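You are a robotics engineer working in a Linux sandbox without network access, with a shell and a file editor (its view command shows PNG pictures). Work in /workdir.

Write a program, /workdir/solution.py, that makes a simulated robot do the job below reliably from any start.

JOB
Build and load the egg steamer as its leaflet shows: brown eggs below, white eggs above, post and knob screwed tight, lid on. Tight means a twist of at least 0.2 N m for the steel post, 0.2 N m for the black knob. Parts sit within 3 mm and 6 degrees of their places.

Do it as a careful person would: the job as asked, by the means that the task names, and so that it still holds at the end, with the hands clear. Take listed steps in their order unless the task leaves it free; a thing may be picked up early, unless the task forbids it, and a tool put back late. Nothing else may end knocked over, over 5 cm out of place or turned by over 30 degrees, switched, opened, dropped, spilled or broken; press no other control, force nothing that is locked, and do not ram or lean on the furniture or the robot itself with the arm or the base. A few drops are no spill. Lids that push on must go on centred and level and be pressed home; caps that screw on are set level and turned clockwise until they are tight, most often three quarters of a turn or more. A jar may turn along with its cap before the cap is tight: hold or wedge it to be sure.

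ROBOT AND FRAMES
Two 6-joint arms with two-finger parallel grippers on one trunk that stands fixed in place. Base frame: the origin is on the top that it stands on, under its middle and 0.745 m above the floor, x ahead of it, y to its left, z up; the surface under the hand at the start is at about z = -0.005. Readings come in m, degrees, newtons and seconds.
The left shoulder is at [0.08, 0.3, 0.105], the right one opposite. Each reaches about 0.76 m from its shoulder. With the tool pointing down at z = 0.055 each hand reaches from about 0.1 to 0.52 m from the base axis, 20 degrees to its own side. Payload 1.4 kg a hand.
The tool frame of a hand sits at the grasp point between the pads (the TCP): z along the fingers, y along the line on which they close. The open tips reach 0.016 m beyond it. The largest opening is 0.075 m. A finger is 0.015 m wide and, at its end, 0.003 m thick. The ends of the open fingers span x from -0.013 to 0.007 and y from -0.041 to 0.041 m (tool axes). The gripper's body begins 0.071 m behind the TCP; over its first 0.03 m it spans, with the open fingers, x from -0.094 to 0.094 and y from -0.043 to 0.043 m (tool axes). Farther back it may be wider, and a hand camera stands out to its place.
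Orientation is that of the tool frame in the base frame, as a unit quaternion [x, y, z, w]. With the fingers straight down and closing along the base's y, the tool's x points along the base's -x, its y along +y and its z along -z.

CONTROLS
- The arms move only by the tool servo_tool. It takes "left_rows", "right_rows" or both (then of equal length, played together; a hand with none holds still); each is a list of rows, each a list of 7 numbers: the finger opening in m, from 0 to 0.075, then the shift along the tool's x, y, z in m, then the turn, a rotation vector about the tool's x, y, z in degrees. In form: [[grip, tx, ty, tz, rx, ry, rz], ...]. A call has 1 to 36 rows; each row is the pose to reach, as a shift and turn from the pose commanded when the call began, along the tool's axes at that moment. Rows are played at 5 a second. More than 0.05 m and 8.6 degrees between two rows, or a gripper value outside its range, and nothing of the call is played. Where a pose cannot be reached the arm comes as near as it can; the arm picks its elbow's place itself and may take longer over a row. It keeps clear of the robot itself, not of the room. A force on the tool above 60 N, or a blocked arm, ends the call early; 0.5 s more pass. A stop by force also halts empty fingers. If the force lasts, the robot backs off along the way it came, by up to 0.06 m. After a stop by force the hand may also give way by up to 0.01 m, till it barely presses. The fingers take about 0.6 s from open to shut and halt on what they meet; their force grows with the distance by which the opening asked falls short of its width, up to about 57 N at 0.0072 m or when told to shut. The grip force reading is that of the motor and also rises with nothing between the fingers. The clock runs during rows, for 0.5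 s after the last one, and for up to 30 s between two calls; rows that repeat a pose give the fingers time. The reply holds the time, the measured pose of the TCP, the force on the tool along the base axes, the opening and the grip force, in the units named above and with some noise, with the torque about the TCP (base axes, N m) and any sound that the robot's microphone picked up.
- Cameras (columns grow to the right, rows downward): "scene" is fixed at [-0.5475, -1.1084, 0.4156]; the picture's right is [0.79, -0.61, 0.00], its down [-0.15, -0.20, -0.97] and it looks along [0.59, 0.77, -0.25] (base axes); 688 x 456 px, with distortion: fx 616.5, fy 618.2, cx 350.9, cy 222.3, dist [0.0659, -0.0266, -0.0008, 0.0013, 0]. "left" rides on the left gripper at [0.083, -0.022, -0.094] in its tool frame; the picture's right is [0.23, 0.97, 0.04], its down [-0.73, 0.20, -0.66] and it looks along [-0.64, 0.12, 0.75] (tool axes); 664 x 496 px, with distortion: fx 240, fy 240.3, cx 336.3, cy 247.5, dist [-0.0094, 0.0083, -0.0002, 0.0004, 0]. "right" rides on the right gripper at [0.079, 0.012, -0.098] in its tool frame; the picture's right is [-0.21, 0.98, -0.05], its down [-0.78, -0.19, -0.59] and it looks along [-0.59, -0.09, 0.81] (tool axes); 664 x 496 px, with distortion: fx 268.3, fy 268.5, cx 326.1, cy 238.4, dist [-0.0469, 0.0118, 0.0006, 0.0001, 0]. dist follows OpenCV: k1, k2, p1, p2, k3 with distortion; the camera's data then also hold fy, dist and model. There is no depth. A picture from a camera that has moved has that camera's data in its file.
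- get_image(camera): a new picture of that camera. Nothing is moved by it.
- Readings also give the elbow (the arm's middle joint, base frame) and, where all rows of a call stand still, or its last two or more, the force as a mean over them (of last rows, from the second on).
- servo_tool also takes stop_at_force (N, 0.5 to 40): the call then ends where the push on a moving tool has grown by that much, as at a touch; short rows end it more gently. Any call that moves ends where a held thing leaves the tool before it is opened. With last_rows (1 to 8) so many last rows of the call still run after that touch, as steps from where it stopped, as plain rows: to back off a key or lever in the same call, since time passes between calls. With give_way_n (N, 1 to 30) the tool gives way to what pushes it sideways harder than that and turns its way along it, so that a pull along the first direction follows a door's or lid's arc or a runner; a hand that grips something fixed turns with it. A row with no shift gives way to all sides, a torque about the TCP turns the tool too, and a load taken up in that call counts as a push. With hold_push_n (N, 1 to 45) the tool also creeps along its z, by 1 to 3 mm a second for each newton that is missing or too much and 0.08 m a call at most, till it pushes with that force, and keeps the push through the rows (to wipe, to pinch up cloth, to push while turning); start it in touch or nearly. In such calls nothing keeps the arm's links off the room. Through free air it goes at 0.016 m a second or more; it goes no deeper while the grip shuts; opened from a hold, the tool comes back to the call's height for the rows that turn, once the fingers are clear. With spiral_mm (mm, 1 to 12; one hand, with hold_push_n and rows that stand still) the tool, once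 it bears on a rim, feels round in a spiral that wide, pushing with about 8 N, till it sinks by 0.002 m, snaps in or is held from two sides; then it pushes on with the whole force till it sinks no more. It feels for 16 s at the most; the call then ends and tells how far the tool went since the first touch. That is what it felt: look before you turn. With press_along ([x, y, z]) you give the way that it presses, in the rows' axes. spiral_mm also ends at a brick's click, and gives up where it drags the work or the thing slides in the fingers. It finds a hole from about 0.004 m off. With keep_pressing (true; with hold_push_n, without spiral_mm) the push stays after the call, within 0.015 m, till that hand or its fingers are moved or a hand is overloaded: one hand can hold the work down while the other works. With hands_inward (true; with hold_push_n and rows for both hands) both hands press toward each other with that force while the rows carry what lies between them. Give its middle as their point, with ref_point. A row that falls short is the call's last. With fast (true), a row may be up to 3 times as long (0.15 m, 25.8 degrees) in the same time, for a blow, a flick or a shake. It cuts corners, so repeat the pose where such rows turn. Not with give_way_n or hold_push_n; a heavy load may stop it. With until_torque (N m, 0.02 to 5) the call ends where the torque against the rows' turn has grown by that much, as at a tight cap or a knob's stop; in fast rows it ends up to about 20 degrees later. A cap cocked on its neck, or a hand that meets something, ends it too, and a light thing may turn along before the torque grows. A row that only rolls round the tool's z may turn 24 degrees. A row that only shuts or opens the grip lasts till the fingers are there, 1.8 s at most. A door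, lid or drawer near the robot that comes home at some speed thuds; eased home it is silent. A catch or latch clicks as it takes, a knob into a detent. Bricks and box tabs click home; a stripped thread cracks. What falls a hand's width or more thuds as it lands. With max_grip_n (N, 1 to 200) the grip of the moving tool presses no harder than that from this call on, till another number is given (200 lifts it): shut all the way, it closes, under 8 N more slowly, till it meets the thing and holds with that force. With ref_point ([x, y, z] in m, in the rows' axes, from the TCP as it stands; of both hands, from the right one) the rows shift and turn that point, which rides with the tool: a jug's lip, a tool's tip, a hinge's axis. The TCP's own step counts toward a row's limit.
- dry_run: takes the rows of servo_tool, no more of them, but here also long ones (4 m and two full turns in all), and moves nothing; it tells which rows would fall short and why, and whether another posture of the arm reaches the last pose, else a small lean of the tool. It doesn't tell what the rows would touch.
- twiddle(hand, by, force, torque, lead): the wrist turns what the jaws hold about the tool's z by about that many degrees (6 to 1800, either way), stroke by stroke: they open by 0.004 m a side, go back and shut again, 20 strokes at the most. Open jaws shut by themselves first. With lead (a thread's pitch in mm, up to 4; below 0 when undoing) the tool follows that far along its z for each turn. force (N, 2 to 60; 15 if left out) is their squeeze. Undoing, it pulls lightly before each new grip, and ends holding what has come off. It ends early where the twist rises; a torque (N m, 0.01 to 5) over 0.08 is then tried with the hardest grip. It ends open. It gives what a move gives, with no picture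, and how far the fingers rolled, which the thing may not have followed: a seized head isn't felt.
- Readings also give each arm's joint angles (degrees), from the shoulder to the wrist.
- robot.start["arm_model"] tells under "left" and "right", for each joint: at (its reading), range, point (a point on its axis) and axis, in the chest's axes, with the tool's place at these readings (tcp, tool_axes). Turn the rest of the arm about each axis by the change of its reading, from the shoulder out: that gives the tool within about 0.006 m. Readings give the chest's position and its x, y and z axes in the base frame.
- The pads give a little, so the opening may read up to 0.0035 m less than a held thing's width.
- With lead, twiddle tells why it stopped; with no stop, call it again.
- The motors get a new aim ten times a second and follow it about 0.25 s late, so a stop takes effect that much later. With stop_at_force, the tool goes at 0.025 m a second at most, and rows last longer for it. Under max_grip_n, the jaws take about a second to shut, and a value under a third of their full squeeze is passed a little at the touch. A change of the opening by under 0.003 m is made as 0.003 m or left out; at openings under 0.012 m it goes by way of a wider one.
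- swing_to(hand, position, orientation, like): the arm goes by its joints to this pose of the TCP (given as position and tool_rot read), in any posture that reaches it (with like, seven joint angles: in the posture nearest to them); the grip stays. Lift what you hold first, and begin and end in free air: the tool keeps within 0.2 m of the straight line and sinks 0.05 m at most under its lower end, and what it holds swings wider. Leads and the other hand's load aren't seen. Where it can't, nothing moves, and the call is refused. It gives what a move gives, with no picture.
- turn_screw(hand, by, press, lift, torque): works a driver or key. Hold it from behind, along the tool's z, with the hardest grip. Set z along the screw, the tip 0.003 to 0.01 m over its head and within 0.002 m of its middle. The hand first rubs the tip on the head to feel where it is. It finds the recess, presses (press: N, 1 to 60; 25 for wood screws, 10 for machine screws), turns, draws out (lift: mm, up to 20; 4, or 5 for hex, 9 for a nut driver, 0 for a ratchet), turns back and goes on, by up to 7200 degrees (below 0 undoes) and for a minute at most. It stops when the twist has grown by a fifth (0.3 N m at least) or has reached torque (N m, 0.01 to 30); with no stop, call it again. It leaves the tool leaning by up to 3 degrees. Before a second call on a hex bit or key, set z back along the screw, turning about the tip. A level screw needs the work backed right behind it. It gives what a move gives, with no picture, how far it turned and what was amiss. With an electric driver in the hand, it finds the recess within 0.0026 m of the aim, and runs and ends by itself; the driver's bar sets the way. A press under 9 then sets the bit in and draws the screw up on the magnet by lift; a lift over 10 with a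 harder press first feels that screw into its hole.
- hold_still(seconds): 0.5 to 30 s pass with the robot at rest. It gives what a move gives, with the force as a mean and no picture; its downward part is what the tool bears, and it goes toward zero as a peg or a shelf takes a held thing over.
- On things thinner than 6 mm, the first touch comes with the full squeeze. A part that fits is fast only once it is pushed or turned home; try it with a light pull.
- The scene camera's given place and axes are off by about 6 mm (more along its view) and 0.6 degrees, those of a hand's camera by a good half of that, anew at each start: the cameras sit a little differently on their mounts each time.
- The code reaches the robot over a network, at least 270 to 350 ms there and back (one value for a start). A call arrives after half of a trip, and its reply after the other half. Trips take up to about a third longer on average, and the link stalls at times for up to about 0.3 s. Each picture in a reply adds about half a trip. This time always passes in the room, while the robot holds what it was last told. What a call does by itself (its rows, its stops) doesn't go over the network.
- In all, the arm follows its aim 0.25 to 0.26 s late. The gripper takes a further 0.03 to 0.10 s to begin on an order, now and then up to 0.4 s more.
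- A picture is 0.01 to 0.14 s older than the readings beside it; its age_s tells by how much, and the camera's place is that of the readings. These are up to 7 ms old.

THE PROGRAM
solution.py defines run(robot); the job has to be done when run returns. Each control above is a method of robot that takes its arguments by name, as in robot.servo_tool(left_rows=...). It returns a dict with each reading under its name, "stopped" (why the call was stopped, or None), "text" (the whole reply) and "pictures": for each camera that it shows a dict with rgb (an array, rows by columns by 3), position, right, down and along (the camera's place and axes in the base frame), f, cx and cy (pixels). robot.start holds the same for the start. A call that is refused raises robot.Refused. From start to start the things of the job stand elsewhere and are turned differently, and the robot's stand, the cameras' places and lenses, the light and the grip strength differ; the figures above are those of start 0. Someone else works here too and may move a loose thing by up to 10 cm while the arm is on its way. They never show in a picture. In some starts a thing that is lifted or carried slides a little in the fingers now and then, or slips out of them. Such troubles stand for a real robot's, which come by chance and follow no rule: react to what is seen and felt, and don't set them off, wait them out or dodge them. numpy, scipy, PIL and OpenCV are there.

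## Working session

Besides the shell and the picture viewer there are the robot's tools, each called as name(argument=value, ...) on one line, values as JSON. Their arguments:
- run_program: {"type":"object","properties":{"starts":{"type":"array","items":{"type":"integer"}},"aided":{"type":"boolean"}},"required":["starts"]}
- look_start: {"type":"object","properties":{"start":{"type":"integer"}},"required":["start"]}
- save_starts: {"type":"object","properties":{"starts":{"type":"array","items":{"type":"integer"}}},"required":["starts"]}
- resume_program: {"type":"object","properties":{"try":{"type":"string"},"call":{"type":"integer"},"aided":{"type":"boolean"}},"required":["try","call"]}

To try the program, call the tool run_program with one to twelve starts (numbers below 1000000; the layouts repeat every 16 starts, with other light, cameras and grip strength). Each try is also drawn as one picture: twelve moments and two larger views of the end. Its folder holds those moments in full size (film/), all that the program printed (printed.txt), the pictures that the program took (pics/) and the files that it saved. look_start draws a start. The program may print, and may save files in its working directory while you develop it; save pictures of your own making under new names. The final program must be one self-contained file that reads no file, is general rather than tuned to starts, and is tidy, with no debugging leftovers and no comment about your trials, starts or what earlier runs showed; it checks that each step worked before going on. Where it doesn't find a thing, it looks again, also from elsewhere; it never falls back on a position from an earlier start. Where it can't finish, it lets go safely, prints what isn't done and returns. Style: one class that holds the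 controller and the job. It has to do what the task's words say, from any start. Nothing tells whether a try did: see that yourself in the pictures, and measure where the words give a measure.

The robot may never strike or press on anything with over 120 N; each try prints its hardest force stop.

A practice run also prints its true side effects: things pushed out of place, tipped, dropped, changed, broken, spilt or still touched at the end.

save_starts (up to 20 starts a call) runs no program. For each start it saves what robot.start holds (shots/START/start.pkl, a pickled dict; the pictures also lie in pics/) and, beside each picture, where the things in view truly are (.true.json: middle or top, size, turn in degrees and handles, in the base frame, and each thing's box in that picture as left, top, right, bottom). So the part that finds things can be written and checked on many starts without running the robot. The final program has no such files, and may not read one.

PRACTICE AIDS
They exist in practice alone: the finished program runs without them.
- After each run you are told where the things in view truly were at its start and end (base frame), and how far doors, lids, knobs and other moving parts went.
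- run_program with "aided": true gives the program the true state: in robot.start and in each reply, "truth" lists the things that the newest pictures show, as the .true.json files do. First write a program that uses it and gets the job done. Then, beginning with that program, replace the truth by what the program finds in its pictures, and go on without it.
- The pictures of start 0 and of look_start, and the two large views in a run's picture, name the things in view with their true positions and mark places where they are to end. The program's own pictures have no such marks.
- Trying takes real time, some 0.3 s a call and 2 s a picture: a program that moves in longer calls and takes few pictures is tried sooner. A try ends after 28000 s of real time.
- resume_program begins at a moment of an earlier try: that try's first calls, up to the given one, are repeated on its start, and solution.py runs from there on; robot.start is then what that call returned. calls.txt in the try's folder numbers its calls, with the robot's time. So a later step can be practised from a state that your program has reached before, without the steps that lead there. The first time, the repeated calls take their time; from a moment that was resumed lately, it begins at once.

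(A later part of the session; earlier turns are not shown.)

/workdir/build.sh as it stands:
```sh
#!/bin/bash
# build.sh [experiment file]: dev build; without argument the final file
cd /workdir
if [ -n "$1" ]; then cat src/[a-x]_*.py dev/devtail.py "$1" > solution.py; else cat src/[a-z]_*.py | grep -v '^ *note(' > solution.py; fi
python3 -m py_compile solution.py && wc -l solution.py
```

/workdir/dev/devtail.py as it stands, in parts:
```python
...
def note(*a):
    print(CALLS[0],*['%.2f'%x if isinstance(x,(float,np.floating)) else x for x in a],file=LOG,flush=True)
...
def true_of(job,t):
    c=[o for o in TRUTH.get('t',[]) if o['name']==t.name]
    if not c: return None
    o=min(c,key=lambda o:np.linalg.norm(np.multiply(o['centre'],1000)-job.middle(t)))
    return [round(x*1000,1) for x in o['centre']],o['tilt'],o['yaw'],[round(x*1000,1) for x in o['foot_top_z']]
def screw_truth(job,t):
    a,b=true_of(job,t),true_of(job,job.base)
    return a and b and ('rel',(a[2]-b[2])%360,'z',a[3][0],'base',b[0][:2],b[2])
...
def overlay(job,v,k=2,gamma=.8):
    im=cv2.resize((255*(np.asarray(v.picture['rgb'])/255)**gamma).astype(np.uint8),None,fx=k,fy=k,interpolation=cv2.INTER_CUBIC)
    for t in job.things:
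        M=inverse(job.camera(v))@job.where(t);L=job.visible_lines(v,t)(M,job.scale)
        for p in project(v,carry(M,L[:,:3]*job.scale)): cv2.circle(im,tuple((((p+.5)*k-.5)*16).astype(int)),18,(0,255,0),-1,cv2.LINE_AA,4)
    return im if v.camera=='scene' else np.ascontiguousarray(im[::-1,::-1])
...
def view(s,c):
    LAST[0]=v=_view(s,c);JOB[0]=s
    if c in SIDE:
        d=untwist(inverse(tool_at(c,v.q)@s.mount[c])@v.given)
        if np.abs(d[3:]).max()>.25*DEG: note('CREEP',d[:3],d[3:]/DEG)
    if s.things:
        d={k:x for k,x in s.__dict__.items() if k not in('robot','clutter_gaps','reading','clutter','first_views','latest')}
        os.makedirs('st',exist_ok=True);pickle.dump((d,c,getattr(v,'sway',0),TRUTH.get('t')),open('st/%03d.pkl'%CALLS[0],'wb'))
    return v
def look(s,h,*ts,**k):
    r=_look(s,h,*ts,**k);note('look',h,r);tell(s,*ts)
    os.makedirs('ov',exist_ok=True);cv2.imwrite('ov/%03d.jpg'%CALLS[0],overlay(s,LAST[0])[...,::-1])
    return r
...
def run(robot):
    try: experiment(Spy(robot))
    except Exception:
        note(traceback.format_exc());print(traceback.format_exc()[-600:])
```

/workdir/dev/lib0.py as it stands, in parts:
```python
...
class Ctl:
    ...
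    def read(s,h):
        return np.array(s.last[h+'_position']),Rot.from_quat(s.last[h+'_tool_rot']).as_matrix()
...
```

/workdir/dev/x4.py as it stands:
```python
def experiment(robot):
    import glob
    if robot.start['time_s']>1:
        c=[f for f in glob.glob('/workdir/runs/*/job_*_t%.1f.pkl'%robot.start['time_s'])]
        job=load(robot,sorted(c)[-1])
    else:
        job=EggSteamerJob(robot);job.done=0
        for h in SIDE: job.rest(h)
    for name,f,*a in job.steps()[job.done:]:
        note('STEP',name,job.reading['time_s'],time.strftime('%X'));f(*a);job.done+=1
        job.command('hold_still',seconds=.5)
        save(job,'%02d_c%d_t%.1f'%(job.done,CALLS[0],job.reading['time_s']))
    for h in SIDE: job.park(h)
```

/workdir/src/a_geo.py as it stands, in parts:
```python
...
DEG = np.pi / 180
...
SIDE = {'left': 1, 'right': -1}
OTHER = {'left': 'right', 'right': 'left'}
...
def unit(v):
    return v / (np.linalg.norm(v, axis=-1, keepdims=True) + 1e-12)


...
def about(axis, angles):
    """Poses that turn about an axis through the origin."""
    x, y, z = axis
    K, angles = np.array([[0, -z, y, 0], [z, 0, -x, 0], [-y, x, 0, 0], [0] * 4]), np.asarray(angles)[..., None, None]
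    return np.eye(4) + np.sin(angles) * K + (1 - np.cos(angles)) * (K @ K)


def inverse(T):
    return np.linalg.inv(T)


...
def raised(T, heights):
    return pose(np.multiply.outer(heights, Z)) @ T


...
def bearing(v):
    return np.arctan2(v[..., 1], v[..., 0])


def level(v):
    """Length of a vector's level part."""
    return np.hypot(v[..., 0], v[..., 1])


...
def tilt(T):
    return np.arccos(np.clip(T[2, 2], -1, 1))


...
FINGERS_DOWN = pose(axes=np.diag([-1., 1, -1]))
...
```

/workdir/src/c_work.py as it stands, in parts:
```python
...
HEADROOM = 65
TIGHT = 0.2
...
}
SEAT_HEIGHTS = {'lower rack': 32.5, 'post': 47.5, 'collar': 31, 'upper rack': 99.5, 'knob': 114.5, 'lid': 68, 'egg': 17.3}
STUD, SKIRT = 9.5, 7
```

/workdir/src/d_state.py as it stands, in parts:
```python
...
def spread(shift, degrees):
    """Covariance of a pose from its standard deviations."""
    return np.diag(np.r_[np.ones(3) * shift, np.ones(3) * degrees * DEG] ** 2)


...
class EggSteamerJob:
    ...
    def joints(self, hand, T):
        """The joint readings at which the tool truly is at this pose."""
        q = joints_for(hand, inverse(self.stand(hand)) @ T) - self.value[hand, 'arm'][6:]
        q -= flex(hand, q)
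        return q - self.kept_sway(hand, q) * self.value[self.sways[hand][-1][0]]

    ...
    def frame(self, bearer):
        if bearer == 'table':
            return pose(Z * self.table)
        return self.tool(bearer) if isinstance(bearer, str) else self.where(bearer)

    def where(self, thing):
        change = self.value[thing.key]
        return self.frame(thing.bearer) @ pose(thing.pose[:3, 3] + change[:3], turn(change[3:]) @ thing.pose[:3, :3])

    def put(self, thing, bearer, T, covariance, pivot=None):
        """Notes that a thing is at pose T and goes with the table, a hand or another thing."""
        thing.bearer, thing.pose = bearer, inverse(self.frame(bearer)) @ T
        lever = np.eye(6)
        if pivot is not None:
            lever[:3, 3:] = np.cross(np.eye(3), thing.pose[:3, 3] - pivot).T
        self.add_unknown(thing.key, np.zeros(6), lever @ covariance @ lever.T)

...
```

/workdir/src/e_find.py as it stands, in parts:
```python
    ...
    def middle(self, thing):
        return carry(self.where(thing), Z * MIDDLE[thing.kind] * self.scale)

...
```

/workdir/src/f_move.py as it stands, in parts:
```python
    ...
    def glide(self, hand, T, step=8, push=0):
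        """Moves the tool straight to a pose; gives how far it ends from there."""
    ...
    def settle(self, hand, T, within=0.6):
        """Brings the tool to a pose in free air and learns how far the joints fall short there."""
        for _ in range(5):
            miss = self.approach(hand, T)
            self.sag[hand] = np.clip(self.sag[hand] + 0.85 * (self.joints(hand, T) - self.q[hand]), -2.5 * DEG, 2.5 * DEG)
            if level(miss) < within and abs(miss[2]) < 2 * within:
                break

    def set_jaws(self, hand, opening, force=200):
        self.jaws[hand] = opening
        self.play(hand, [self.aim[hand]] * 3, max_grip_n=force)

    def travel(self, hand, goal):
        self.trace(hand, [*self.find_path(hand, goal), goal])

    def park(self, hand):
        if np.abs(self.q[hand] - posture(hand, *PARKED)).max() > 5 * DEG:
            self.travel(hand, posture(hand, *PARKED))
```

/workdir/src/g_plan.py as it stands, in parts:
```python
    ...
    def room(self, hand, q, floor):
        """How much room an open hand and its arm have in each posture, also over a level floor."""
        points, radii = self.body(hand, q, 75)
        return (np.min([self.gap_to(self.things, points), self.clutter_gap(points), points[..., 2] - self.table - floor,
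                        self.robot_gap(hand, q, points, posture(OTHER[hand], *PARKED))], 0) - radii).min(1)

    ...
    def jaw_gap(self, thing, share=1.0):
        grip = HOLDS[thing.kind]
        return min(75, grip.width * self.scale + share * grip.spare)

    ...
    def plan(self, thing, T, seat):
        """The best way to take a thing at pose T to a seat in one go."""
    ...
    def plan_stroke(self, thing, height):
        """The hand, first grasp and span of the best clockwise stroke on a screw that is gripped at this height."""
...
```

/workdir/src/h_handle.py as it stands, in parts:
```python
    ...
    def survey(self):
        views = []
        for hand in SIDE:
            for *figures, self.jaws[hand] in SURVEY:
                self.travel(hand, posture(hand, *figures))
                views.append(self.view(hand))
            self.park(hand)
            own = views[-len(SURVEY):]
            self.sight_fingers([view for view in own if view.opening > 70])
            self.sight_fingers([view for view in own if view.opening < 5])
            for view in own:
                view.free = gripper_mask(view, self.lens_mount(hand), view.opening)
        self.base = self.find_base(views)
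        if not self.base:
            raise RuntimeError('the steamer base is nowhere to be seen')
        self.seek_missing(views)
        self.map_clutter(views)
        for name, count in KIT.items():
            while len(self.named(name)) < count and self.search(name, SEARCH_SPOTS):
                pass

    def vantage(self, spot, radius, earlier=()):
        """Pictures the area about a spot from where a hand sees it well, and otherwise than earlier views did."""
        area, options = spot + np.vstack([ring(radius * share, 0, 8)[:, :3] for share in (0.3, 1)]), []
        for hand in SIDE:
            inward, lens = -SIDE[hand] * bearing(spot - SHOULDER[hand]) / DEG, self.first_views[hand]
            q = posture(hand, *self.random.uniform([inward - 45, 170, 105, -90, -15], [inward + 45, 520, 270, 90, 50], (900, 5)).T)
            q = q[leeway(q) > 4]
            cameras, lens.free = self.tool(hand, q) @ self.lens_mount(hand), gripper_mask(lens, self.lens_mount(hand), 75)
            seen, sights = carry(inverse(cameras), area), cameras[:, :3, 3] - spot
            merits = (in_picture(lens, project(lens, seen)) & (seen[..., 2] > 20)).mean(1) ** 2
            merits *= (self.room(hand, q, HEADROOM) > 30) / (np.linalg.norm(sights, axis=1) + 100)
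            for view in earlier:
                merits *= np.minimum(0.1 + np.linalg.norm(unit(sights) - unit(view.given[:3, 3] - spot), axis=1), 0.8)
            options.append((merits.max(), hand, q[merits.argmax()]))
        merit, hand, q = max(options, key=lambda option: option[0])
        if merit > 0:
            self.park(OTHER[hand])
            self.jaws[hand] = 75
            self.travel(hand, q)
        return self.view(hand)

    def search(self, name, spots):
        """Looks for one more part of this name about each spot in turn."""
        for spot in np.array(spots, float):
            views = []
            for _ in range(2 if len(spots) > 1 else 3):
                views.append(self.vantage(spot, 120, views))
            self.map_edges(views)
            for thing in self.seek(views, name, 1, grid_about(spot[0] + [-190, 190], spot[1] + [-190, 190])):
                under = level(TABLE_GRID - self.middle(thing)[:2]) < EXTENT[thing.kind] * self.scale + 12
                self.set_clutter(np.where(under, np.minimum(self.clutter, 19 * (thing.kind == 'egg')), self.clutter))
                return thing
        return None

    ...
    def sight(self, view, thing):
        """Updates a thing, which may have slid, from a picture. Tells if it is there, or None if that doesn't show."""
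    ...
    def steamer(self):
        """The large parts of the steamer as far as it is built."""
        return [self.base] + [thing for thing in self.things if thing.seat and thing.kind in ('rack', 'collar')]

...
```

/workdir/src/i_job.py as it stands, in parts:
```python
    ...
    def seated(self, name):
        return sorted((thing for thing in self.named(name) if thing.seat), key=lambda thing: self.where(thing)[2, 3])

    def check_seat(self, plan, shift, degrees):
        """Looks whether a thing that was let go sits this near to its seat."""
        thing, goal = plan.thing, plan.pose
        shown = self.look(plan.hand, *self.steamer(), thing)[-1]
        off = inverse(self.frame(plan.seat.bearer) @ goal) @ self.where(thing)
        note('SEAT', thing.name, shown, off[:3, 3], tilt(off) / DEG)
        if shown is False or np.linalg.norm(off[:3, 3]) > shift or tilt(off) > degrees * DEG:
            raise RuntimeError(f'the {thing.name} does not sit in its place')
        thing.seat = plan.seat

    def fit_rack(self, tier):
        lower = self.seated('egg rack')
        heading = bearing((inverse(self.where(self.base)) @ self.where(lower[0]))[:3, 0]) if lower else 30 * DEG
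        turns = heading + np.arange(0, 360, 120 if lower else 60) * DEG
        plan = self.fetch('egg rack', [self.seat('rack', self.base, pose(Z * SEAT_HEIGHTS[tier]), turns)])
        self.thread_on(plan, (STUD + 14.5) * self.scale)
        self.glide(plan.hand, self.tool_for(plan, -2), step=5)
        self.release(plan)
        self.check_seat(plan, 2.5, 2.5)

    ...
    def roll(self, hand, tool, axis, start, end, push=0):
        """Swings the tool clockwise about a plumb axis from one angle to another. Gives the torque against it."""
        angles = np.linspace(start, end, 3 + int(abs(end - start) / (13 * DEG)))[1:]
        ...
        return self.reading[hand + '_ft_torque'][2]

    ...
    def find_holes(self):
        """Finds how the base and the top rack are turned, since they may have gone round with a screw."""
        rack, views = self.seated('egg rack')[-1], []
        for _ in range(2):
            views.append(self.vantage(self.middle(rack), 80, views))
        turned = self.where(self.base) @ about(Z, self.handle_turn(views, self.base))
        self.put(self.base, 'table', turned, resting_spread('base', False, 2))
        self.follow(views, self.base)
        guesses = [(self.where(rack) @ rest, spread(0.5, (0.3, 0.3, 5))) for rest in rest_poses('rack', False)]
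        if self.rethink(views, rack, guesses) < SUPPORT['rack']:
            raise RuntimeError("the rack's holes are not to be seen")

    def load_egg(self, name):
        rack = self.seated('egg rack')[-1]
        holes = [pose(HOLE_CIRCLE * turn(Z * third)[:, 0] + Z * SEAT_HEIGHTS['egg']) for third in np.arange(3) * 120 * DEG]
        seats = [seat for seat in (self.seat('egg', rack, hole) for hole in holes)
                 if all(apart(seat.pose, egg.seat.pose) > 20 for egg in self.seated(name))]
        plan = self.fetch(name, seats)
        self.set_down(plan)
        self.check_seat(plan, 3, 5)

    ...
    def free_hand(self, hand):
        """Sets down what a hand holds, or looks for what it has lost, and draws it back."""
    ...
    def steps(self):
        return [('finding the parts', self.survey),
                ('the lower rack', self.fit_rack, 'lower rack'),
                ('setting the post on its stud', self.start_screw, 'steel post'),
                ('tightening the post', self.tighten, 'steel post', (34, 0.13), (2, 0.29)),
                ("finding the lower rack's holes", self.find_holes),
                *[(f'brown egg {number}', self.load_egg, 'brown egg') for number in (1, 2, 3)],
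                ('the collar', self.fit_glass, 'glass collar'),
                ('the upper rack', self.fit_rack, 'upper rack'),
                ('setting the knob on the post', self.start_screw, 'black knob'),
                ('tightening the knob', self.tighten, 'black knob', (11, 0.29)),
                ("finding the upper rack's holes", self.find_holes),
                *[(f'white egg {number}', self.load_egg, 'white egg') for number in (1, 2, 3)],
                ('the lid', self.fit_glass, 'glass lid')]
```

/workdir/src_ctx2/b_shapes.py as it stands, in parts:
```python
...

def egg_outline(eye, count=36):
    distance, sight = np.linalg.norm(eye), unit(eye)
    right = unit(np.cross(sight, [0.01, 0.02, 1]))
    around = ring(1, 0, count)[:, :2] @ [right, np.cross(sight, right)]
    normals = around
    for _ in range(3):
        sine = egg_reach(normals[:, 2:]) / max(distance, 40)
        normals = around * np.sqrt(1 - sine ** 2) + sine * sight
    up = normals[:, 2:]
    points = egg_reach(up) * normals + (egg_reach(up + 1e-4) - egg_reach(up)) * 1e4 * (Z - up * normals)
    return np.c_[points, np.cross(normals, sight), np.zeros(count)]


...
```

run_program(starts=[1,4,7,0], aided=true)

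```text
start 1: the program ran to its end; ended at 648 s after 294 calls; force stops 0; side effects: the hand isn't clear of steamer brown egg; picture: runs/016_start1/film.png
truly, at the start (base frame, m): steamer base middle [0.244, -0.176, 0.028], turned 5.0 degrees; egg rack middle [0.298, -0.374, 0.004], turned -89.0 degrees; glass collar middle [0.492, -0.154, 0.038], turned 82.0 degrees; egg rack middle [0.454, 0.02, 0.004], turned -90.0 degrees; glass lid middle [0.473, -0.389, 0.039], turned 89.0 degrees; brown egg middle [0.104, 0.091, 0.026], turned -149.0 degrees; brown egg middle [0.131, -0.06, 0.026], turned 70.0 degrees; brown egg middle [0.158, 0.013, 0.026], turned 176.0 degrees; white egg middle [0.488, 0.156, 0.026], turned 115.0 degrees; white egg middle [0.373, 0.252, 0.026], turned 48.0 degrees; white egg middle [0.181, 0.118, 0.026], turned -113.0 degrees; steel post middle [0.242, -0.528, 0.006], turned 135.0 degrees; black knob middle [0.39, -0.527, 0.01], turned 54.0 degrees; egg holder middle [0.292, 0.077, 0.005], turned -88.0 degrees; egg steamer leaflet middle [0.685, -0.158, 0.126], turned -88.0 degrees; purple topping pot middle [0.341, -0.643, 0.021], turned 118.0 degrees
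truly, at the end (base frame, m): steamer base middle [0.245, -0.166, 0.028], turned -42.0 degrees; egg rack middle [0.245, -0.166, 0.04], turned -103.0 degrees; glass collar middle [0.492, -0.154, 0.038], turned 82.0 degrees; egg rack middle [0.454, 0.02, 0.004], turned -90.0 degrees; glass lid middle [0.473, -0.389, 0.039], turned 89.0 degrees; brown egg middle [0.272, -0.136, 0.054], turned -163.0 degrees; brown egg middle [0.131, -0.06, 0.026], turned 70.0 degrees; brown egg middle [0.158, 0.013, 0.026], turned 176.0 degrees; white egg middle [0.488, 0.156, 0.026], turned 115.0 degrees; white egg middle [0.373, 0.252, 0.026], turned 48.0 degrees; white egg middle [0.181, 0.118, 0.026], turned -113.0 degrees; steel post middle [0.245, -0.166, 0.091], turned 78.0 degrees; black knob middle [0.39, -0.527, 0.01], turned 54.0 degrees; egg holder middle [0.292, 0.077, 0.005], turned -88.0 degrees; egg steamer leaflet middle [0.685, -0.158, 0.126], turned -88.0 degrees
cent call last):
  File "solution.py", line 1789, in run
    try: experiment(Spy(robot))
         ~~~~~~~~~~^^^^^^^^^^^^
  File "solution.py", line 1801, in experiment
    note('STEP',name,job.reading['time_s'],time.strftime('%X'));f(*a);job.done+=1
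                                                                ~^^^^
  File "solution.py", line 1688, in load_egg
    self.check_seat(plan, 3, 5)
    ~~~~~~~~~~~~~~~^^^^^^^^^^^^
  File "solution.py", line 1593, in check_seat
    raise RuntimeError(f'the {thing.name} does not sit in its place')
RuntimeError: the brown egg does not sit in its place

start 4: the program ran to its end; ended at 544 s after 254 calls; force stops 0; side effects: the hand isn't clear of steamer brown egg; picture: runs/016_start4/film.png
truly, at the start (base frame, m): steamer base middle [0.318, -0.086, 0.031], turned -75.0 degrees; egg rack middle [0.348, -0.307, 0.008], turned -171.0 degrees; glass collar middle [0.49, -0.08, 0.041], turned 115.0 degrees; egg rack middle [0.439, 0.177, 0.008], turned -157.0 degrees; glass lid middle [0.536, -0.315, 0.042], turned -167.0 degrees; brown egg middle [0.083, 0.114, 0.029], turned -104.0 degrees; brown egg middle [0.124, -0.034, 0.029], turned 128.0 degrees; brown egg middle [0.182, 0.347, 0.029], turned 149.0 degrees; white egg middle [0.283, 0.241, 0.036], turned 123.0 degrees; white egg middle [0.438, 0.324, 0.029], turned -154.0 degrees; white egg middle [0.172, 0.05, 0.029], turned 179.0 degrees; steel post middle [0.173, -0.205, 0.01], turned -69.0 degrees; black knob middle [0.197, -0.376, 0.013], turned 35.0 degrees; egg holder middle [0.259, 0.164, 0.009], turned -81.0 degrees; yellow topping pot middle [0.385, -0.518, 0.025], turned 102.0 degrees; purple topping pot middle [0.443, -0.601, 0.025], turned 67.0 degrees
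truly, at the end (base frame, m): steamer base middle [0.314, -0.085, 0.031], turned -122.0 degrees; egg rack middle [0.313, -0.085, 0.043], turned 178.0 degrees; glass collar middle [0.49, -0.08, 0.041], turned 115.0 degrees; egg rack middle [0.439, 0.177, 0.008], turned -157.0 degrees; glass lid middle [0.536, -0.315, 0.042], turned -167.0 degrees; brown egg middle [0.083, 0.114, 0.029], turned -104.0 degrees; brown egg middle [0.347, -0.106, 0.056], turned 28.0 degrees; brown egg middle [0.182, 0.347, 0.029], turned 149.0 degrees; white egg middle [0.283, 0.241, 0.036], turned 123.0 degrees; white egg middle [0.438, 0.324, 0.029], turned -154.0 degrees; white egg middle [0.172, 0.05, 0.029], turned 179.0 degrees; steel post middle [0.314, -0.085, 0.093], turned -33.0 degrees; black knob middle [0.197, -0.376, 0.013], turned 35.0 degrees; egg holder middle [0.259, 0.164, 0.009], turned -81.0 degrees; egg steamer leaflet middle [0.681, -0.01, 0.144], turned -79.0 degrees; yellow topping pot middle [0.385, -0.518, 0.025], turned 102.0 degrees
cent call last):
  File "solution.py", line 1789, in run
    try: experiment(Spy(robot))
         ~~~~~~~~~~^^^^^^^^^^^^
  File "solution.py", line 1801, in experiment
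    note('STEP',name,job.reading['time_s'],time.strftime('%X'));f(*a);job.done+=1
                                                                ~^^^^
  File "solution.py", line 1688, in load_egg
    self.check_seat(plan, 3, 5)
    ~~~~~~~~~~~~~~~^^^^^^^^^^^^
  File "solution.py", line 1593, in check_seat
    raise RuntimeError(f'the {thing.name} does not sit in its place')
RuntimeError: the brown egg does not sit in its place

start 7: the program ran to its end; ended at 652 s after 293 calls; force stops 0; side effects: the hand isn't clear of steamer brown egg; picture: runs/016_start7/film.png
truly, at the start (base frame, m): steamer base middle [0.302, 0.025, 0.026], turned -68.0 degrees; egg rack middle [0.227, -0.244, 0.005], turned -88.0 degrees; glass collar middle [0.478, -0.044, 0.035], turned -73.0 degrees; egg rack middle [0.391, 0.25, 0.005], turned -78.0 degrees; glass lid middle [0.472, -0.238, 0.036], turned 95.0 degrees; brown egg middle [0.169, -0.008, 0.024], turned -80.0 degrees; brown egg middle [0.307, 0.38, 0.024], turned -73.0 degrees; brown egg middle [0.1, 0.001, 0.024], turned -144.0 degrees; white egg middle [0.142, 0.388, 0.024], turned -133.0 degrees; white egg middle [0.488, 0.307, 0.024], turned 115.0 degrees; white egg middle [0.478, 0.07, 0.024], turned 73.0 degrees; steel post middle [0.207, -0.113, 0.007], turned -38.0 degrees; black knob middle [0.377, -0.403, 0.01], turned -154.0 degrees; yellow topping pot middle [0.365, -0.461, 0.023], turned 114.0 degrees; egg holder middle [0.233, 0.236, 0.006], turned 106.0 degrees; purple topping pot middle [0.492, -0.458, 0.023], turned 151.0 degrees
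truly, at the end (base frame, m): steamer base middle [0.302, 0.026, 0.026], turned -73.0 degrees; egg rack middle [0.227, -0.244, 0.005], turned -88.0 degrees; glass collar middle [0.478, -0.044, 0.035], turned -73.0 degrees; egg rack middle [0.302, 0.027, 0.037], turned -132.0 degrees; glass lid middle [0.472, -0.238, 0.036], turned 95.0 degrees; brown egg middle [0.335, 0.037, 0.049], turned -7.0 degrees; brown egg middle [0.294, -0.008, 0.049], turned 150.0 degrees; brown egg middle [0.276, 0.05, 0.049], turned -33.0 degrees; white egg middle [0.488, 0.307, 0.024], turned 115.0 degrees; white egg middle [0.478, 0.07, 0.024], turned 73.0 degrees; steel post middle [0.302, 0.026, 0.081], turned 21.0 degrees; black knob middle [0.377, -0.403, 0.01], turned -154.0 degrees; egg holder middle [0.233, 0.236, 0.006], turned 106.0 degrees; red topping pot middle [0.323, -0.541, 0.023], turned 157.0 degrees; yellow topping pot middle [0.365, -0.461, 0.023], turned 114.0 degrees; green topping pot middle [0.387, -0.648, 0.023], turned 84.0 degrees
cent call last):
  File "solution.py", line 1789, in run
    try: experiment(Spy(robot))
         ~~~~~~~~~~^^^^^^^^^^^^
  File "solution.py", line 1801, in experiment
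    note('STEP',name,job.reading['time_s'],time.strftime('%X'));f(*a);job.done+=1
                                                                ~^^^^
  File "solution.py", line 1688, in load_egg
    self.check_seat(plan, 3, 5)
    ~~~~~~~~~~~~~~~^^^^^^^^^^^^
  File "solution.py", line 1593, in check_seat
    raise RuntimeError(f'the {thing.name} does not sit in its place')
RuntimeError: the brown egg does not sit in its place

start 0: the program ran to its end; ended at 659 s after 298 calls; force stops 0; side effects: the hand isn't clear of steamer brown egg; picture: runs/016_start0/film.png
truly, at the start (base frame, m): steamer base middle [0.257, -0.12, 0.024], turned -97.0 degrees; egg rack middle [-0.031, -0.42, 0.003], turned 178.0 degrees; glass collar middle [0.385, -0.366, 0.033], turned 71.0 degrees; egg rack middle [0.489, 0.176, 0.003], turned 0.0 degrees; glass lid middle [0.412, -0.139, 0.034], turned -102.0 degrees; brown egg middle [0.289, 0.192, 0.029], turned -137.0 degrees; brown egg middle [0.132, -0.06, 0.022], turned -162.0 degrees; brown egg middle [0.354, 0.253, 0.022], turned 16.0 degrees; white egg middle [0.43, 0.058, 0.022], turned -68.0 degrees; white egg middle [0.135, 0.083, 0.022], turned 117.0 degrees; white egg middle [0.476, -0.052, 0.022], turned 20.0 degrees; steel post middle [0.336, -0.491, 0.005], turned 71.0 degrees; black knob middle [0.251, -0.423, 0.008], turned -108.0 degrees; egg holder middle [0.309, 0.12, 0.004], turned -102.0 degrees; egg steamer leaflet middle [0.637, -0.219, 0.126], turned -102.0 degrees; yellow topping pot middle [0.16, -0.565, 0.02], turned 71.0 degrees
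truly, at the end (base frame, m): steamer base middle [0.255, -0.104, 0.024], turned -156.0 degrees; egg rack middle [0.255, -0.105, 0.035], turned -157.0 degrees; glass collar middle [0.385, -0.366, 0.033], turned 71.0 degrees; egg rack middle [0.489, 0.176, 0.003], turned 0.0 degrees; glass lid middle [0.412, -0.139, 0.034], turned -102.0 degrees; brown egg middle [0.289, 0.192, 0.029], turned -137.0 degrees; brown egg middle [0.291, -0.109, 0.048], turned 135.0 degrees; brown egg middle [0.354, 0.253, 0.022], turned 16.0 degrees; white egg middle [0.43, 0.058, 0.022], turned -68.0 degrees; white egg middle [0.135, 0.083, 0.022], turned 117.0 degrees; white egg middle [0.476, -0.052, 0.022], turned 20.0 degrees; steel post middle [0.255, -0.104, 0.081], turned 24.0 degrees; black knob middle [0.251, -0.423, 0.008], turned -108.0 degrees; egg holder middle [0.309, 0.12, 0.004], turned -102.0 degrees; egg steamer leaflet middle [0.637, -0.219, 0.126], turned -102.0 degrees
cent call last):
  File "solution.py", line 1789, in run
    try: experiment(Spy(robot))
         ~~~~~~~~~~^^^^^^^^^^^^
  File "solution.py", line 1801, in experiment
    note('STEP',name,job.reading['time_s'],time.strftime('%X'));f(*a);job.done+=1
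                                                                ~^^^^
  File "solution.py", line 1688, in load_egg
    self.check_seat(plan, 3, 5)
    ~~~~~~~~~~~~~~~^^^^^^^^^^^^
  File "solution.py", line 1593, in check_seat
    raise RuntimeError(f'the {thing.name} does not sit in its place')
RuntimeError: the brown egg does not sit in its place
```

```bash
cd /workdir; for s in 1 4 7 0; do echo == $s; grep -E 'STEP|PICK|PECKS|SEAT|ONSTUD|STROKE|TIGHT|RELOC|IDLE|gripped|EXTRA' runs/016_start$s/notes.txt | cut -c1-150; done
```

```text
== 1
2 STEP finding the parts 2.40 16:11:41
41 STEP the lower rack 115.60 16:14:37
41 PICK egg rack right 0.05 lean 8.00 
51 gripped 21.60 23.40 28.00
63 PECKS egg rack 1
67 SEAT egg rack True [-0.36  0.52  0.66] 0.06
68 STEP setting the post on its stud 160.70 16:15:26
68 PICK steel post right 0.38 lean 60.00 
77 gripped 18.30 18.77 40.90
95 PECKS steel post 4
96 ONSTUD [ 0.71 -0.85  5.6 ]
99 SEAT steel post True [ 0.02 -0.03  4.14] 0.03
100 STEP tightening the post 221.50 16:16:33
100 STROKE right 168.00 0.00
109 IDLE [0.03 0.01 0.06 0.05 0.05 0.04]
237 STROKE right 168.00 16.00
247 IDLE [0.03 0.03 0.07 0.04 0.02 0.04]
256 TIGHT steel post 0.41
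257 STEP finding the lower rack's holes 558.20 16:23:00
264 STEP brown egg 1 583.00 16:23:19
264 PICK brown egg right 0.08 lean 8.00 
276 gripped 45.10 45.91 13.80
294 SEAT brown egg True [0.64 0.31 3.38] 1.21
    note('STEP',name,job.reading['time_s'],time.strftime('%X'));f(*a);job.done+=1
== 4
2 STEP finding the parts 2.40 16:11:37
41 STEP the lower rack 116.90 16:14:35
41 PICK egg rack right 0.07 lean 8.00 
50 gripped 21.40 22.79 27.70
65 PECKS egg rack 1
69 SEAT egg rack True [0.22 0.59 0.37] 0.04
70 STEP setting the post on its stud 166.00 16:15:26
70 PICK steel post right 0.30 lean 64.00 
79 gripped 17.70 18.28 40.30
97 PECKS steel post 6
98 ONSTUD [ 1.77 -1.09  3.4 ]
101 SEAT steel post True [-0.02 -0.1   2.9 ] 0.01
102 STEP tightening the post 224.80 16:16:33
102 STROKE right 168.00 8.00
112 IDLE [0.07 0.03 0.02 0.09 0.05 0.06]
209 STROKE right 168.00 42.00
218 IDLE [0.05 0.06 0.06 0.08 0.03 0.01]
227 TIGHT steel post 0.47
228 STEP finding the lower rack's holes 489.80 16:21:55
233 STEP brown egg 1 502.80 16:22:07
233 PICK brown egg right 0.11 lean 8.00 
242 gripped 44.20 44.72 12.10
254 SEAT brown egg True [-0.71  0.32  3.75] 2.28
    note('STEP',name,job.reading['time_s'],time.strftime('%X'));f(*a);job.done+=1
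== 7
2 STEP finding the parts 2.40 16:11:41
41 STEP the lower rack 118.80 16:14:40
41 PICK egg rack left 0.06 lean 8.00 
50 gripped 18.40 20.53 26.10
61 PECKS egg rack 1
65 SEAT egg rack True [-0.57  0.58  0.79] 0.08
66 STEP setting the post on its stud 163.00 16:15:28
66 PICK steel post right 0.29 lean 64.00 
77 gripped 15.80 16.47 41.10
87 PECKS steel post 1
88 ONSTUD [ 1.   -0.04  2.42]
91 SEAT steel post True [-0.05 -0.    2.74] 0.03
92 STEP tightening the post 217.50 16:16:23
92 STROKE left 168.00 8.00
102 IDLE [0.05 0.04 0.05 0.07 0.   0.03]
202 STROKE left 168.00 0.00
211 IDLE [0.01 0.04 0.07 0.03 0.06 0.05]
219 TIGHT steel post 0.50
220 STEP finding the lower rack's holes 495.40 16:22:04
225 STEP brown egg 1 513.00 16:22:18
225 PICK brown egg left 0.09 lean 8.00 
235 gripped 39.60 40.34 11.30
248 SEAT brown egg True [0.17 0.03 2.34] 0.37
249 STEP brown egg 2 563.40 16:23:10
249 PICK brown egg left 0.08 lean 8.00 
258 gripped 39.60 40.35 13.60
270 SEAT brown egg True [-0.44 -0.24  1.56] 1.73
271 STEP brown egg 3 604.50 16:23:55
271 PICK brown egg left 0.20 lean 24.00 
280 gripped 39.60 40.34 14.60
293 SEAT brown egg True [-0.98  0.81  3.47] 0.42
    note('STEP',name,job.reading['time_s'],time.strftime('%X'));f(*a);job.done+=1
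== 0
2 STEP finding the parts 2.40 16:11:41
41 STEP the lower rack 117.60 16:13:52
41 PICK egg rack right 0.06 lean 8.00 
50 gripped 18.80 21.02 27.00
65 PECKS egg rack 1
69 SEAT egg rack True [ 0.76 -0.25  0.34] 0.07
70 STEP setting the post on its stud 171.80 16:14:58
70 PICK steel post right 0.67 lean 60.00 
81 gripped 16.00 16.87 44.20
99 PECKS steel post 5
100 ONSTUD [0.62 0.61 3.13]
103 SEAT steel post True [0.02 0.06 5.11] 0.05
104 STEP tightening the post 237.40 16:16:10
104 STROKE right 168.00 0.00
114 IDLE [0.04 0.05 0.06 0.07 0.03 0.04]
247 STROKE right 168.00 8.00
257 IDLE [0.06 0.06 0.08 0.05 0.07 0.07]
270 TIGHT steel post 0.32
271 STEP finding the lower rack's holes 600.70 16:23:39
276 STEP brown egg 1 615.30 16:23:52
276 PICK brown egg right 0.05 lean 8.00 
286 gripped 40.60 41.24 11.60
298 SEAT brown egg True [-0.35  0.3   3.08] 1.71
    note('STEP',name,job.reading['time_s'],time.strftime('%X'));f(*a);job.done+=1
```

```bash
cd /workdir && cat > dev/roll.py <<'E'
import sys,re
for r in sys.argv[1:]:
    print('==',r);line=''
    for l in open(f'/workdir/runs/{r}/notes.txt'):
        w=l.split()
        if len(w)<2: continue
        if w[1] in('SHUT','STROKE','TIGHT') and line: print(line,last);line=''
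        if w[1] in('STROKE','TIGHT'): print(l.strip())
        if w[1]=='SHUT': line='%s %s %s:'%(w[0],w[2][:4],w[3][:2])
        if w[1]=='ROLL':
            line+=' %d'%round(float(w[3])*100);last=re.sub(r"['(),\[\]]|\.0",'',l[l.index(']')+1:].strip())
E
python3 dev/roll.py 016_start{1,4,7,0}; for s in 1 4 7 0; do grep -B1 'SEAT brown' runs/016_start$s/notes.txt | grep est| cut -c1-170; done; sed -n '/^79 gripped/,/^101 SEAT/p' runs/016_start4/notes.txt | grep -v ' sight' | cut -c1-190
```

```text
== 016_start1
100 STROKE right 168.00 0.00
114 18.0 51: 4 6 1 1 -2 1 1 rel 348 z 52 base 246 -176 5
130 18.0 51: 4 1 7 4 -1 1 1 rel 179 z 52 base 246 -176 5
146 18.0 50: 3 3 4 0 -1 3 -3 rel 13 z 51 base 245 -175 4
162 18.0 51: -1 4 3 6 0 -2 -2 rel 204 z 51 base 245 -175 4
174 18.0 51: -1 1 -2 3 6 0 1 rel 38 z 51 base 245 -175 3
188 18.3 50: 0 3 3 1 0 0 6 rel 231 z 50 base 244 -174 2
200 17.8 51: -1 4 4 1 -1 7 1 rel 63 z 50 base 244 -174 2
212 18.0 51: 6 4 7 4 1 4 1 rel 258 z 49 base 242 -172 0
228 18.0 50: 1 1 3 0 7 27 40 rel 123 z 49 base 241 -171 -12
237 STROKE right 168.00 16.00
251 24.4 51: 27 41 35 rel 120 z 49 base 245 -166 -42
256 TIGHT steel post 0.41
== 016_start4
102 STROKE right 168.00 8.00
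117 17.3 59: 0 0 5 0 0 0 0 rel 97 z 55 base 318 -86 -76
130 17.3 59: 2 2 2 3 0 2 3 rel 290 z 54 base 318 -86 -76
142 17.3 59: 2 0 3 0 2 -4 -1 rel 122 z 54 base 318 -86 -76
154 17.3 58: 2 0 2 3 3 2 -7 rel 315 z 53 base 317 -85 -78
166 17.3 58: 3 2 -4 3 2 0 3 rel 149 z 53 base 316 -84 -79
179 17.3 59: -1 0 2 0 3 0 0 rel 341 z 52 base 315 -84 -79
191 17.7 59: 0 3 3 3 -1 0 -3 rel 173 z 52 base 315 -83 -80
203 17.3 59: 0 0 26 47 rel 99 z 51 base 315 -84 -81
209 STROKE right 168.00 42.00
222 22.8 58: 7 29 47 rel 89 z 51 base 314 -85 -122
227 TIGHT steel post 0.47
== 016_start7
92 STROKE left 168.00 8.00
107 15.5 55: 0 4 4 0 0 0 6 rel 168 z 47 base 302 25 -68
119 15.5 54: 3 4 3 3 6 1 3 rel 359 z 47 base 302 25 -68
131 15.5 54: 3 1 1 1 -1 0 0 rel 192 z 46 base 302 25 -68
143 15.5 55: 6 1 1 6 1 4 -4 rel 23 z 46 base 302 25 -68
155 15.5 55: 3 1 0 4 -3 1 7 rel 216 z 45 base 302 25 -68
167 15.5 54: 4 4 4 0 4 1 0 rel 46 z 45 base 302 26 -68
180 15.5 54: 1 4 3 1 1 3 0 rel 240 z 45 base 302 26 -68
193 15.5 55: -1 3 1 0 12 29 36 rel 110 z 44 base 302 26 -68
202 STROKE left 168.00 0.00
215 20.9 55: 38 50 rel 94 z 44 base 302 26 -73
219 TIGHT steel post 0.50
== 016_start0
104 STROKE right 168.00 0.00
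120 16.0 57: 3 1 4 3 4 3 4 rel 207 z 47 base 256 -118 -100
134 15.7 57: 3 1 -1 4 4 -2 6 rel 41 z 46 base 256 -117 -101
147 16.0 56: 4 1 7 4 3 1 4 rel 234 z 46 base 256 -116 -101
159 16.0 57: 1 3 1 1 1 1 3 rel 67 z 46 base 256 -115 -103
171 16.0 57: 1 -1 3 1 3 3 4 rel 263 z 45 base 255 -113 -105
186 16.0 57: 1 1 4 3 3 1 1 rel 98 z 45 base 254 -111 -108
199 16.0 57: 4 6 1 0 3 4 4 rel 293 z 44 base 254 -110 -109
211 16.0 57: 4 1 4 4 1 6 4 rel 126 z 44 base 255 -109 -110
224 15.7 56: 4 -1 1 4 0 -1 6 rel 322 z 44 base 253 -108 -113
236 16.0 56: 1 7 1 3 12 10 12 18 24 rel 195 z 43 base 252 -105 -116
247 STROKE right 168.00 8.00
261 20.7 57: 17 28 28 22 27 30 32 rel 180 z 43 base 255 -104 -156
270 TIGHT steel post 0.32
294   est brown egg [ 272.07 -138.97   57.12] z0 57.1 tilt 1.3 true ([272.0, -136.0, 54.0], 2, -163.0, [23.0, 85.0])
254   est brown egg [ 346.67 -105.19   58.95] z0 58.9 tilt 2.2 true ([347.0, -106.0, 56.0], 6, 28.0, [25.0, 88.0])
248   est brown egg [294.81  -7.49  50.28] z0 50.3 tilt 0.5 true ([294.0, -8.0, 49.0], 1, 150.0, [22.0, 76.0])
270   est brown egg [335.95  37.69  49.81] z0 49.8 tilt 1.8 true ([335.0, 37.0, 49.0], 3, -7.0, [22.0, 76.0])
293   est brown egg [274.63  51.46  51.65] z0 51.6 tilt 0.4 true ([276.0, 50.0, 49.0], 1, -33.0, [22.0, 76.0])
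298   est brown egg [ 290.46 -109.95   52.39] z0 52.4 tilt 1.7 true ([291.0, -109.0, 48.0], 3, 135.0, [20.0, 75.0])
79 gripped 17.70 18.28 40.30
80 glide [ 1.24 -0.34 -0.16] dq [-0.09 -0.56  0.18 -0.44  0.    0.02] F [-0.1, 0.9, -3.3]
81 look right [True]
81   est steel post [ 171.12 -201.58   38.55] z0 40.6 tilt 93.1 true ([173.0, -206.0, 39.0], 93, -147.0, [22.0, 56.0])
81 path 0 1147.92 True True
83 look right [True, True, True]
83   est steel post [318.96 -88.36 108.6 ] z0 71.0 tilt 0.5 true ([317.0, -88.0, 113.0], 1, -170.0, [71.0, 154.0])
83   est steamer base [319.16 -85.96  21.57] z0 0.1 tilt 0.0 true ([318.0, -86.0, 31.0], 0, -75.0, [0.0, 62.0])
83   est egg rack [317.86 -86.61  41.37] z0 36.0 tilt 0.2 true ([318.0, -86.0, 43.0], 0, -135.0, [35.0, 52.0])
84 glide [-2.96 -3.85 -6.87] dq [-0.09 -0.01  0.85  0.49 -0.6  -0.4 ] F [0.7, -4.5, -3.2]
85 approach [-2.02 -1.91 -4.12] dq [-0.07  0.1   0.25  0.71 -0.55 -0.  ] sag [-0.08 -0.29  0.14 -0.12 -0.22 -0.1 ] F [-1.3, 0.8, 0.6]
86 approach [-0.28 -0.45 -1.69] dq [-0.11  0.21 -0.09  0.4  -0.28  0.14] sag [-0.02 -0.37 -0.07 -0.72  0.25 -0.09] F [-0.9, 0.1, 0.0]
87 look right [True, True, True]
87   est steel post [318.87 -86.22 101.78] z0 64.1 tilt 0.5 true ([315.0, -85.0, 106.0], 1, -170.0, [64.0, 147.0])
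87   est steamer base [320.32 -87.06  21.68] z0 0.2 tilt 0.0 true ([318.0, -86.0, 31.0], 0, -75.0, [0.0, 62.0])
87   est egg rack [318.71 -87.73  41.64] z0 36.3 tilt 0.3 true ([318.0, -86.0, 43.0], 0, -135.0, [35.0, 52.0])
88 approach [ 0.35 -0.93  0.18] dq [-0.12 -0.13  0.13 -0.14  0.01 -0.27] sag [ 0.07 -0.55  0.01 -1.06  0.49 -0.22] F [-0.3, 0.9, 0.8]
89 approach [-0.98  0.61  0.37] dq [ 0.34  0.02 -0.03  0.13  0.35  0.11] sag [ 0.18 -0.44 -0.1  -0.94  0.48  0.01] F [-1.0, -0.1, 0.4]
90 approach [-0.43 -0.53 -0.22] dq [-0.08 -0.25  0.2  -0.05 -0.26 -0.12] sag [-0.11 -0.46 -0.07 -1.05  0.18 -0.08] F [-0.8, 0.3, -0.2]
91 approach [ 0.26  0.29 -0.03] dq [-0.01  0.14 -0.13  0.06  0.02  0.04] sag [-0.05 -0.24 -0.25 -1.01  0.4   0.02] F [-0.1, 0.0, 0.6]
92 approach [0.18 1.61 3.9 ] dq [ 0.26 -0.46 -0.01 -0.5   0.35 -0.07] sag [-0.04 -0.36 -0.14 -1.06  0.39 -0.02] F [-2.1, 0.0, 2.6]
93 approach [0.02 0.89 3.91] dq [ 0.26 -0.47 -0.08 -0.12  0.52  0.35] sag [-0.04 -0.36 -0.14 -1.06  0.39 -0.02] F [-2.0, -0.1, 1.9]
94 approach [-0.19  0.86  3.81] dq [ 0.24 -0.66  0.16 -0.49  0.31 -0.17] sag [-0.04 -0.36 -0.14 -1.06  0.39 -0.02] F [-2.3, -1.3, 0.5]
95 approach [-0.8   1.01  3.9 ] dq [ 0.47 -0.55  0.04 -0.16  0.69  0.29] sag [-0.04 -0.36 -0.14 -1.06  0.39 -0.02] F [-1.8, -1.4, 1.4]
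96 approach [-0.13  1.24  3.88] dq [ 0.28 -0.31 -0.36  0.22  0.37 -0.04] sag [-0.04 -0.36 -0.14 -1.06  0.39 -0.02] F [-2.7, 0.9, 3.4]
97 approach [ 0.46  0.01 -0.94] dq [-0.08  0.03  0.32 -0.66 -0.07 -0.25] sag [-0.04 -0.36 -0.14 -1.06  0.39 -0.02] F [5.2, -1.6, -6.8]
97 PECKS steel post 6
98 glide [ 1.5  -1.08  2.35] dq [-0.27 -0.26 -0.12 -0.11  0.06 -0.62] F [-2.1, 1.7, 2.0]
98 ONSTUD [ 1.77 -1.09  3.4 ]
100 glide [2.25 2.03 2.4 ] dq [-0.25 -0.28  0.27 -1.45 -0.18  0.28] F [0.2, 0.0, -2.3]
101 look right [None, True, True]
101   est steamer base [320.04 -87.56  21.7 ] z0 0.2 tilt 0.0 true ([318.0, -86.0, 31.0], 0, -76.0, [0.0, 62.0])
101   est egg rack [318.44 -88.09  41.65] z0 36.3 tilt 0.3 true ([318.0, -87.0, 43.0], 0, -135.0, [35.0, 52.0])
101   est steel post [320.02 -87.66  91.8 ] z0 54.2 tilt 0.0 true ([318.0, -86.0, 96.0], 0, -171.0, [55.0, 137.0])
101 SEAT steel post True [-0.02 -0.1   2.9 ] 0.01
```

```bash
cd /workdir && cat > dev/ed.py <<'E'
def sub(f,a,b,n=1):
    import glob
    f=glob.glob(f'/workdir/src/{f}*.py')[0] if '/' not in f else f
    s=open(f).read();assert a in s,(f,a);open(f,'w').write(s.replace(a,b,n))
def method(f,name,new):
    "replace a method or function by name"
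    import glob,re
    f=glob.glob(f'/workdir/src/{f}*.py')[0];s=open(f).read()
    m=re.search(r'^( *)def '+name+r'\(.*?(?=\n\n(?:\1|)\S|\n\n\n|\n*\Z)',s,re.S|re.M);assert m,name
    open(f,'w').write(s[:m.start()]+new.strip('\n')+s[m.end():] if new else s[:m.start()].rstrip('\n')+s[m.end():])
E
PYTHONPATH=dev python3 - <<'E'
from ed import *
sub('c_work',"'egg': 17.3","'egg': 19.8")
sub('c_work',"'lower rack': 32.5","'lower rack': 32.9")
sub('b_',"def egg_outline(eye, count=36)","def egg_outline(eye, count=60)")
sub('h_','''    def vantage(self, spot, radius, earlier=()):
        """Pictures the area about a spot from where a hand sees it well, and otherwise than earlier views did."""''','''    def vantage(self, spot, radius, earlier, low):
        """Pictures the area about a spot from where a hand sees it well, and otherwise than earlier views did."""''')
sub('h_',"[inward - 45, 170, 105, -90, -15], [inward + 45, 520, 270, 90, 50], (900, 5)","[inward - 40, 170, 70, -90, -15], [inward + 40, 520, 270, 90, 70], (1500, 5)")
sub('h_',"merits *= (self.room(hand, q, HEADROOM) > 30) / (np.linalg.norm(sights, axis=1) + 100)","""merits *= (self.room(hand, q, 30 if low else HEADROOM) > 26) / (np.linalg.norm(sights, axis=1) + 60)
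            merits *= level(unit(sights)) ** (2 * low)""")
sub('h_','''    def search(self''','''    def look_about(self, spot, radius, count, low=False):
        views = []
        for _ in range(count):
            views.append(self.vantage(spot, radius, views, low))
        return views

    def search(self''')
sub('h_','''            views = []
            for _ in range(2 if len(spots) > 1 else 3):
                views.append(self.vantage(spot, 120, views))
''','''            views = self.look_about(spot, 120, 2 if len(spots) > 1 else 3)
''')
sub('i_','''        rack, views = self.seated('egg rack')[-1], []
        for _ in range(2):
            views.append(self.vantage(self.middle(rack), 80, views))
''','''        rack = self.seated('egg rack')[-1]
        views = self.look_about(self.middle(rack), 80, 2)
''')
sub('i_','''        thing.seat = plan.seat
''','''        thing.seat = plan.seat
        self.pin(thing)

    def pin(self, thing, heading=0.0):
        """Notes that a seated thing is at its seat, within the play that it has there."""
        seat = self.frame(thing.bearer) @ thing.seat.pose
        heading += bearing((inverse(seat) @ self.where(thing))[:3, 0])
        self.put(thing, thing.bearer, seat @ about(Z, heading), spread((0.3, 0.3, 0.5), (0.2, 0.2, 3)))
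''')
sub('i_',"def pin(self, thing, heading=0.0):","def pin(self, thing):")
sub('i_',"heading += bearing(","heading = bearing(")
sub('i_',"spread(0.5, (0.3, 0.3, 5))","spread(0.3, (0.2, 0.2, 5))")
sub('i_',"""        self.check_seat(plan, 3, 5)
""","""        self.check_seat(plan, 5, 15)

    def level_eggs(self, name):
        \"\"\"Looks at a rack's eggs from the sides and sets those anew that lean.\"\"\"
        rack = self.seated('egg rack')[-1]
        eggs = self.seated(name)
        for egg in eggs:
            self.put(egg, rack, self.where(egg), spread(0.7, (8, 8, 0.1)))
        for view in self.look_about(self.middle(rack) + 18 * Z, 55, 4, low=True):
            self.sight(view, rack)
            for egg in eggs:
                self.sight(view, egg)
                note('LEAN', self.where(egg)[:2, 2] / DEG, tilt(self.where(egg)) / DEG, true_of(self, egg))
            note(show_view(self, view))
""")
sub('i_',"""                ('the collar',""","""                ('setting the brown eggs upright', self.level_eggs, 'brown egg'),
                ('the collar',""")
sub('i_',"""                ('the lid',""","""                ('setting the white eggs upright', self.level_eggs, 'white egg'),
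                ('the lid',""")
method('i_','screw','''
    def screw(self, thing, height, snug):
        """Turns a screw stroke by stroke till it is tight or takes no more torque. Gives the torque reached."""
        hand, grasp, span = self.plan_stroke(thing, height * self.scale)
        if hand is None:
            raise RuntimeError(f'neither hand can turn the {thing.name}')
        note('STROKE', hand, span / DEG, tilt(grasp @ FINGERS_DOWN) / DEG)
        self.park(OTHER[hand])
        self.jaws[hand] = self.jaw_gap(thing)
        self.travel(hand, self.joints(hand, raised(self.where(thing) @ grasp, 22)))
        self.look(hand, *self.steamer())
        tool, axis, marks = self.where(thing) @ grasp, self.where(thing)[:3, 3], np.linspace(0, span / 2, 6)
        self.settle(hand, raised(tool, 6), 1.5)
        idle = np.mean([self.roll(hand, raised(tool, 4), axis, *ends) for ends in zip(marks, marks[1:])])
        note('IDLE', idle)
        angle, torques = marks[-1], []
        for _ in range(int(6 * 360 * DEG / span)):
            self.roll(hand, raised(tool, 4), axis, angle, 0)
            self.settle(hand, tool, 1)
            self.set_jaws(hand, 0)
            if self.opening[hand] < 12:
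                raise RuntimeError(f'the {thing.name} is not between the fingers')
            note('SHUT', self.opening[hand], self.reading[hand + '_grip_force'])
            angle, done = 0, False
            while angle < span - DEG and not done:
                start, angle = angle, min(span, angle + (5 if snug else 21) * DEG)
                torques.append(self.roll(hand, tool, axis, start, angle, 12 if snug else 6) - idle)
                note('ROLL', angle / DEG, torques[-1], self.reading[hand + '_contact_force'], screw_truth(self, thing))
                snug = max(torques[-3:]) > 0.1
                torques = torques if snug else []
                done = sum(np.greater(torques, 1.5 * TIGHT)) > 1 or len(torques) > 13
            self.set_jaws(hand, self.jaw_gap(thing))
            if done:
                self.glide(hand, raised(self.tool(hand), 22))
                return sorted(torques)[-2]
        raise RuntimeError(f'the {thing.name} turns without getting tight')
''')
method('i_','tighten','''
    def tighten(self, name, *heights):
        """Screws a part home, gripping it at each of these heights till one gives ample torque."""
        thing, torque = self.seated(name)[0], 0
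        for height in heights:
            if torque < 1.5 * TIGHT:
                torque = max(torque, self.screw(thing, height, torque > 0))
        note('TIGHT', name, torque)
        if torque < 1.15 * TIGHT:
            raise RuntimeError(f'the {name} took only {torque:.2f} N m')
''')
sub('i_',"'steel post', (34, 0.13), (2, 0.29))","'steel post', 34, 2)")
sub('i_',"'black knob', (11, 0.29))","'black knob', 12, 7)")
sub('dev/devtail.py',"def look(s,h","""def show_view(s,v):
    os.makedirs('ov',exist_ok=True);cv2.imwrite('ov/%03d.jpg'%v.call,overlay(s,v)[...,::-1]);return 'ov %d'%v.call
def look(s,h""")
sub('dev/devtail.py',"JOB[0]=s\n","JOB[0]=s;v.call=CALLS[0]\n")
sub('dev/devtail.py',"print(traceback.format_exc()[-600:])","print(traceback.format_exc().splitlines()[-1])")
sub('dev/x4.py',"f(*a);job.done+=1","""job.done+=1
        for attempt in range(3):
            try:
                if attempt:
                    for h in SIDE: job.free_hand(h)
                f(*a);break
            except RuntimeError as e:
                note('TROUBLE',e)
                if attempt==2: raise""")
E
cat > dev/sum.sh <<'E'
#!/bin/bash
# sum.sh pattern runs...
p=$1; shift
for r in "$@"; do echo "== $r"; grep -E "^[0-9]+ +($p)" /workdir/runs/$r/notes.txt | cut -c1-${W:-150}; done
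E
chmod +x dev/sum.sh; ./build.sh dev/x4.py
```

```text
1839 solution.py
```

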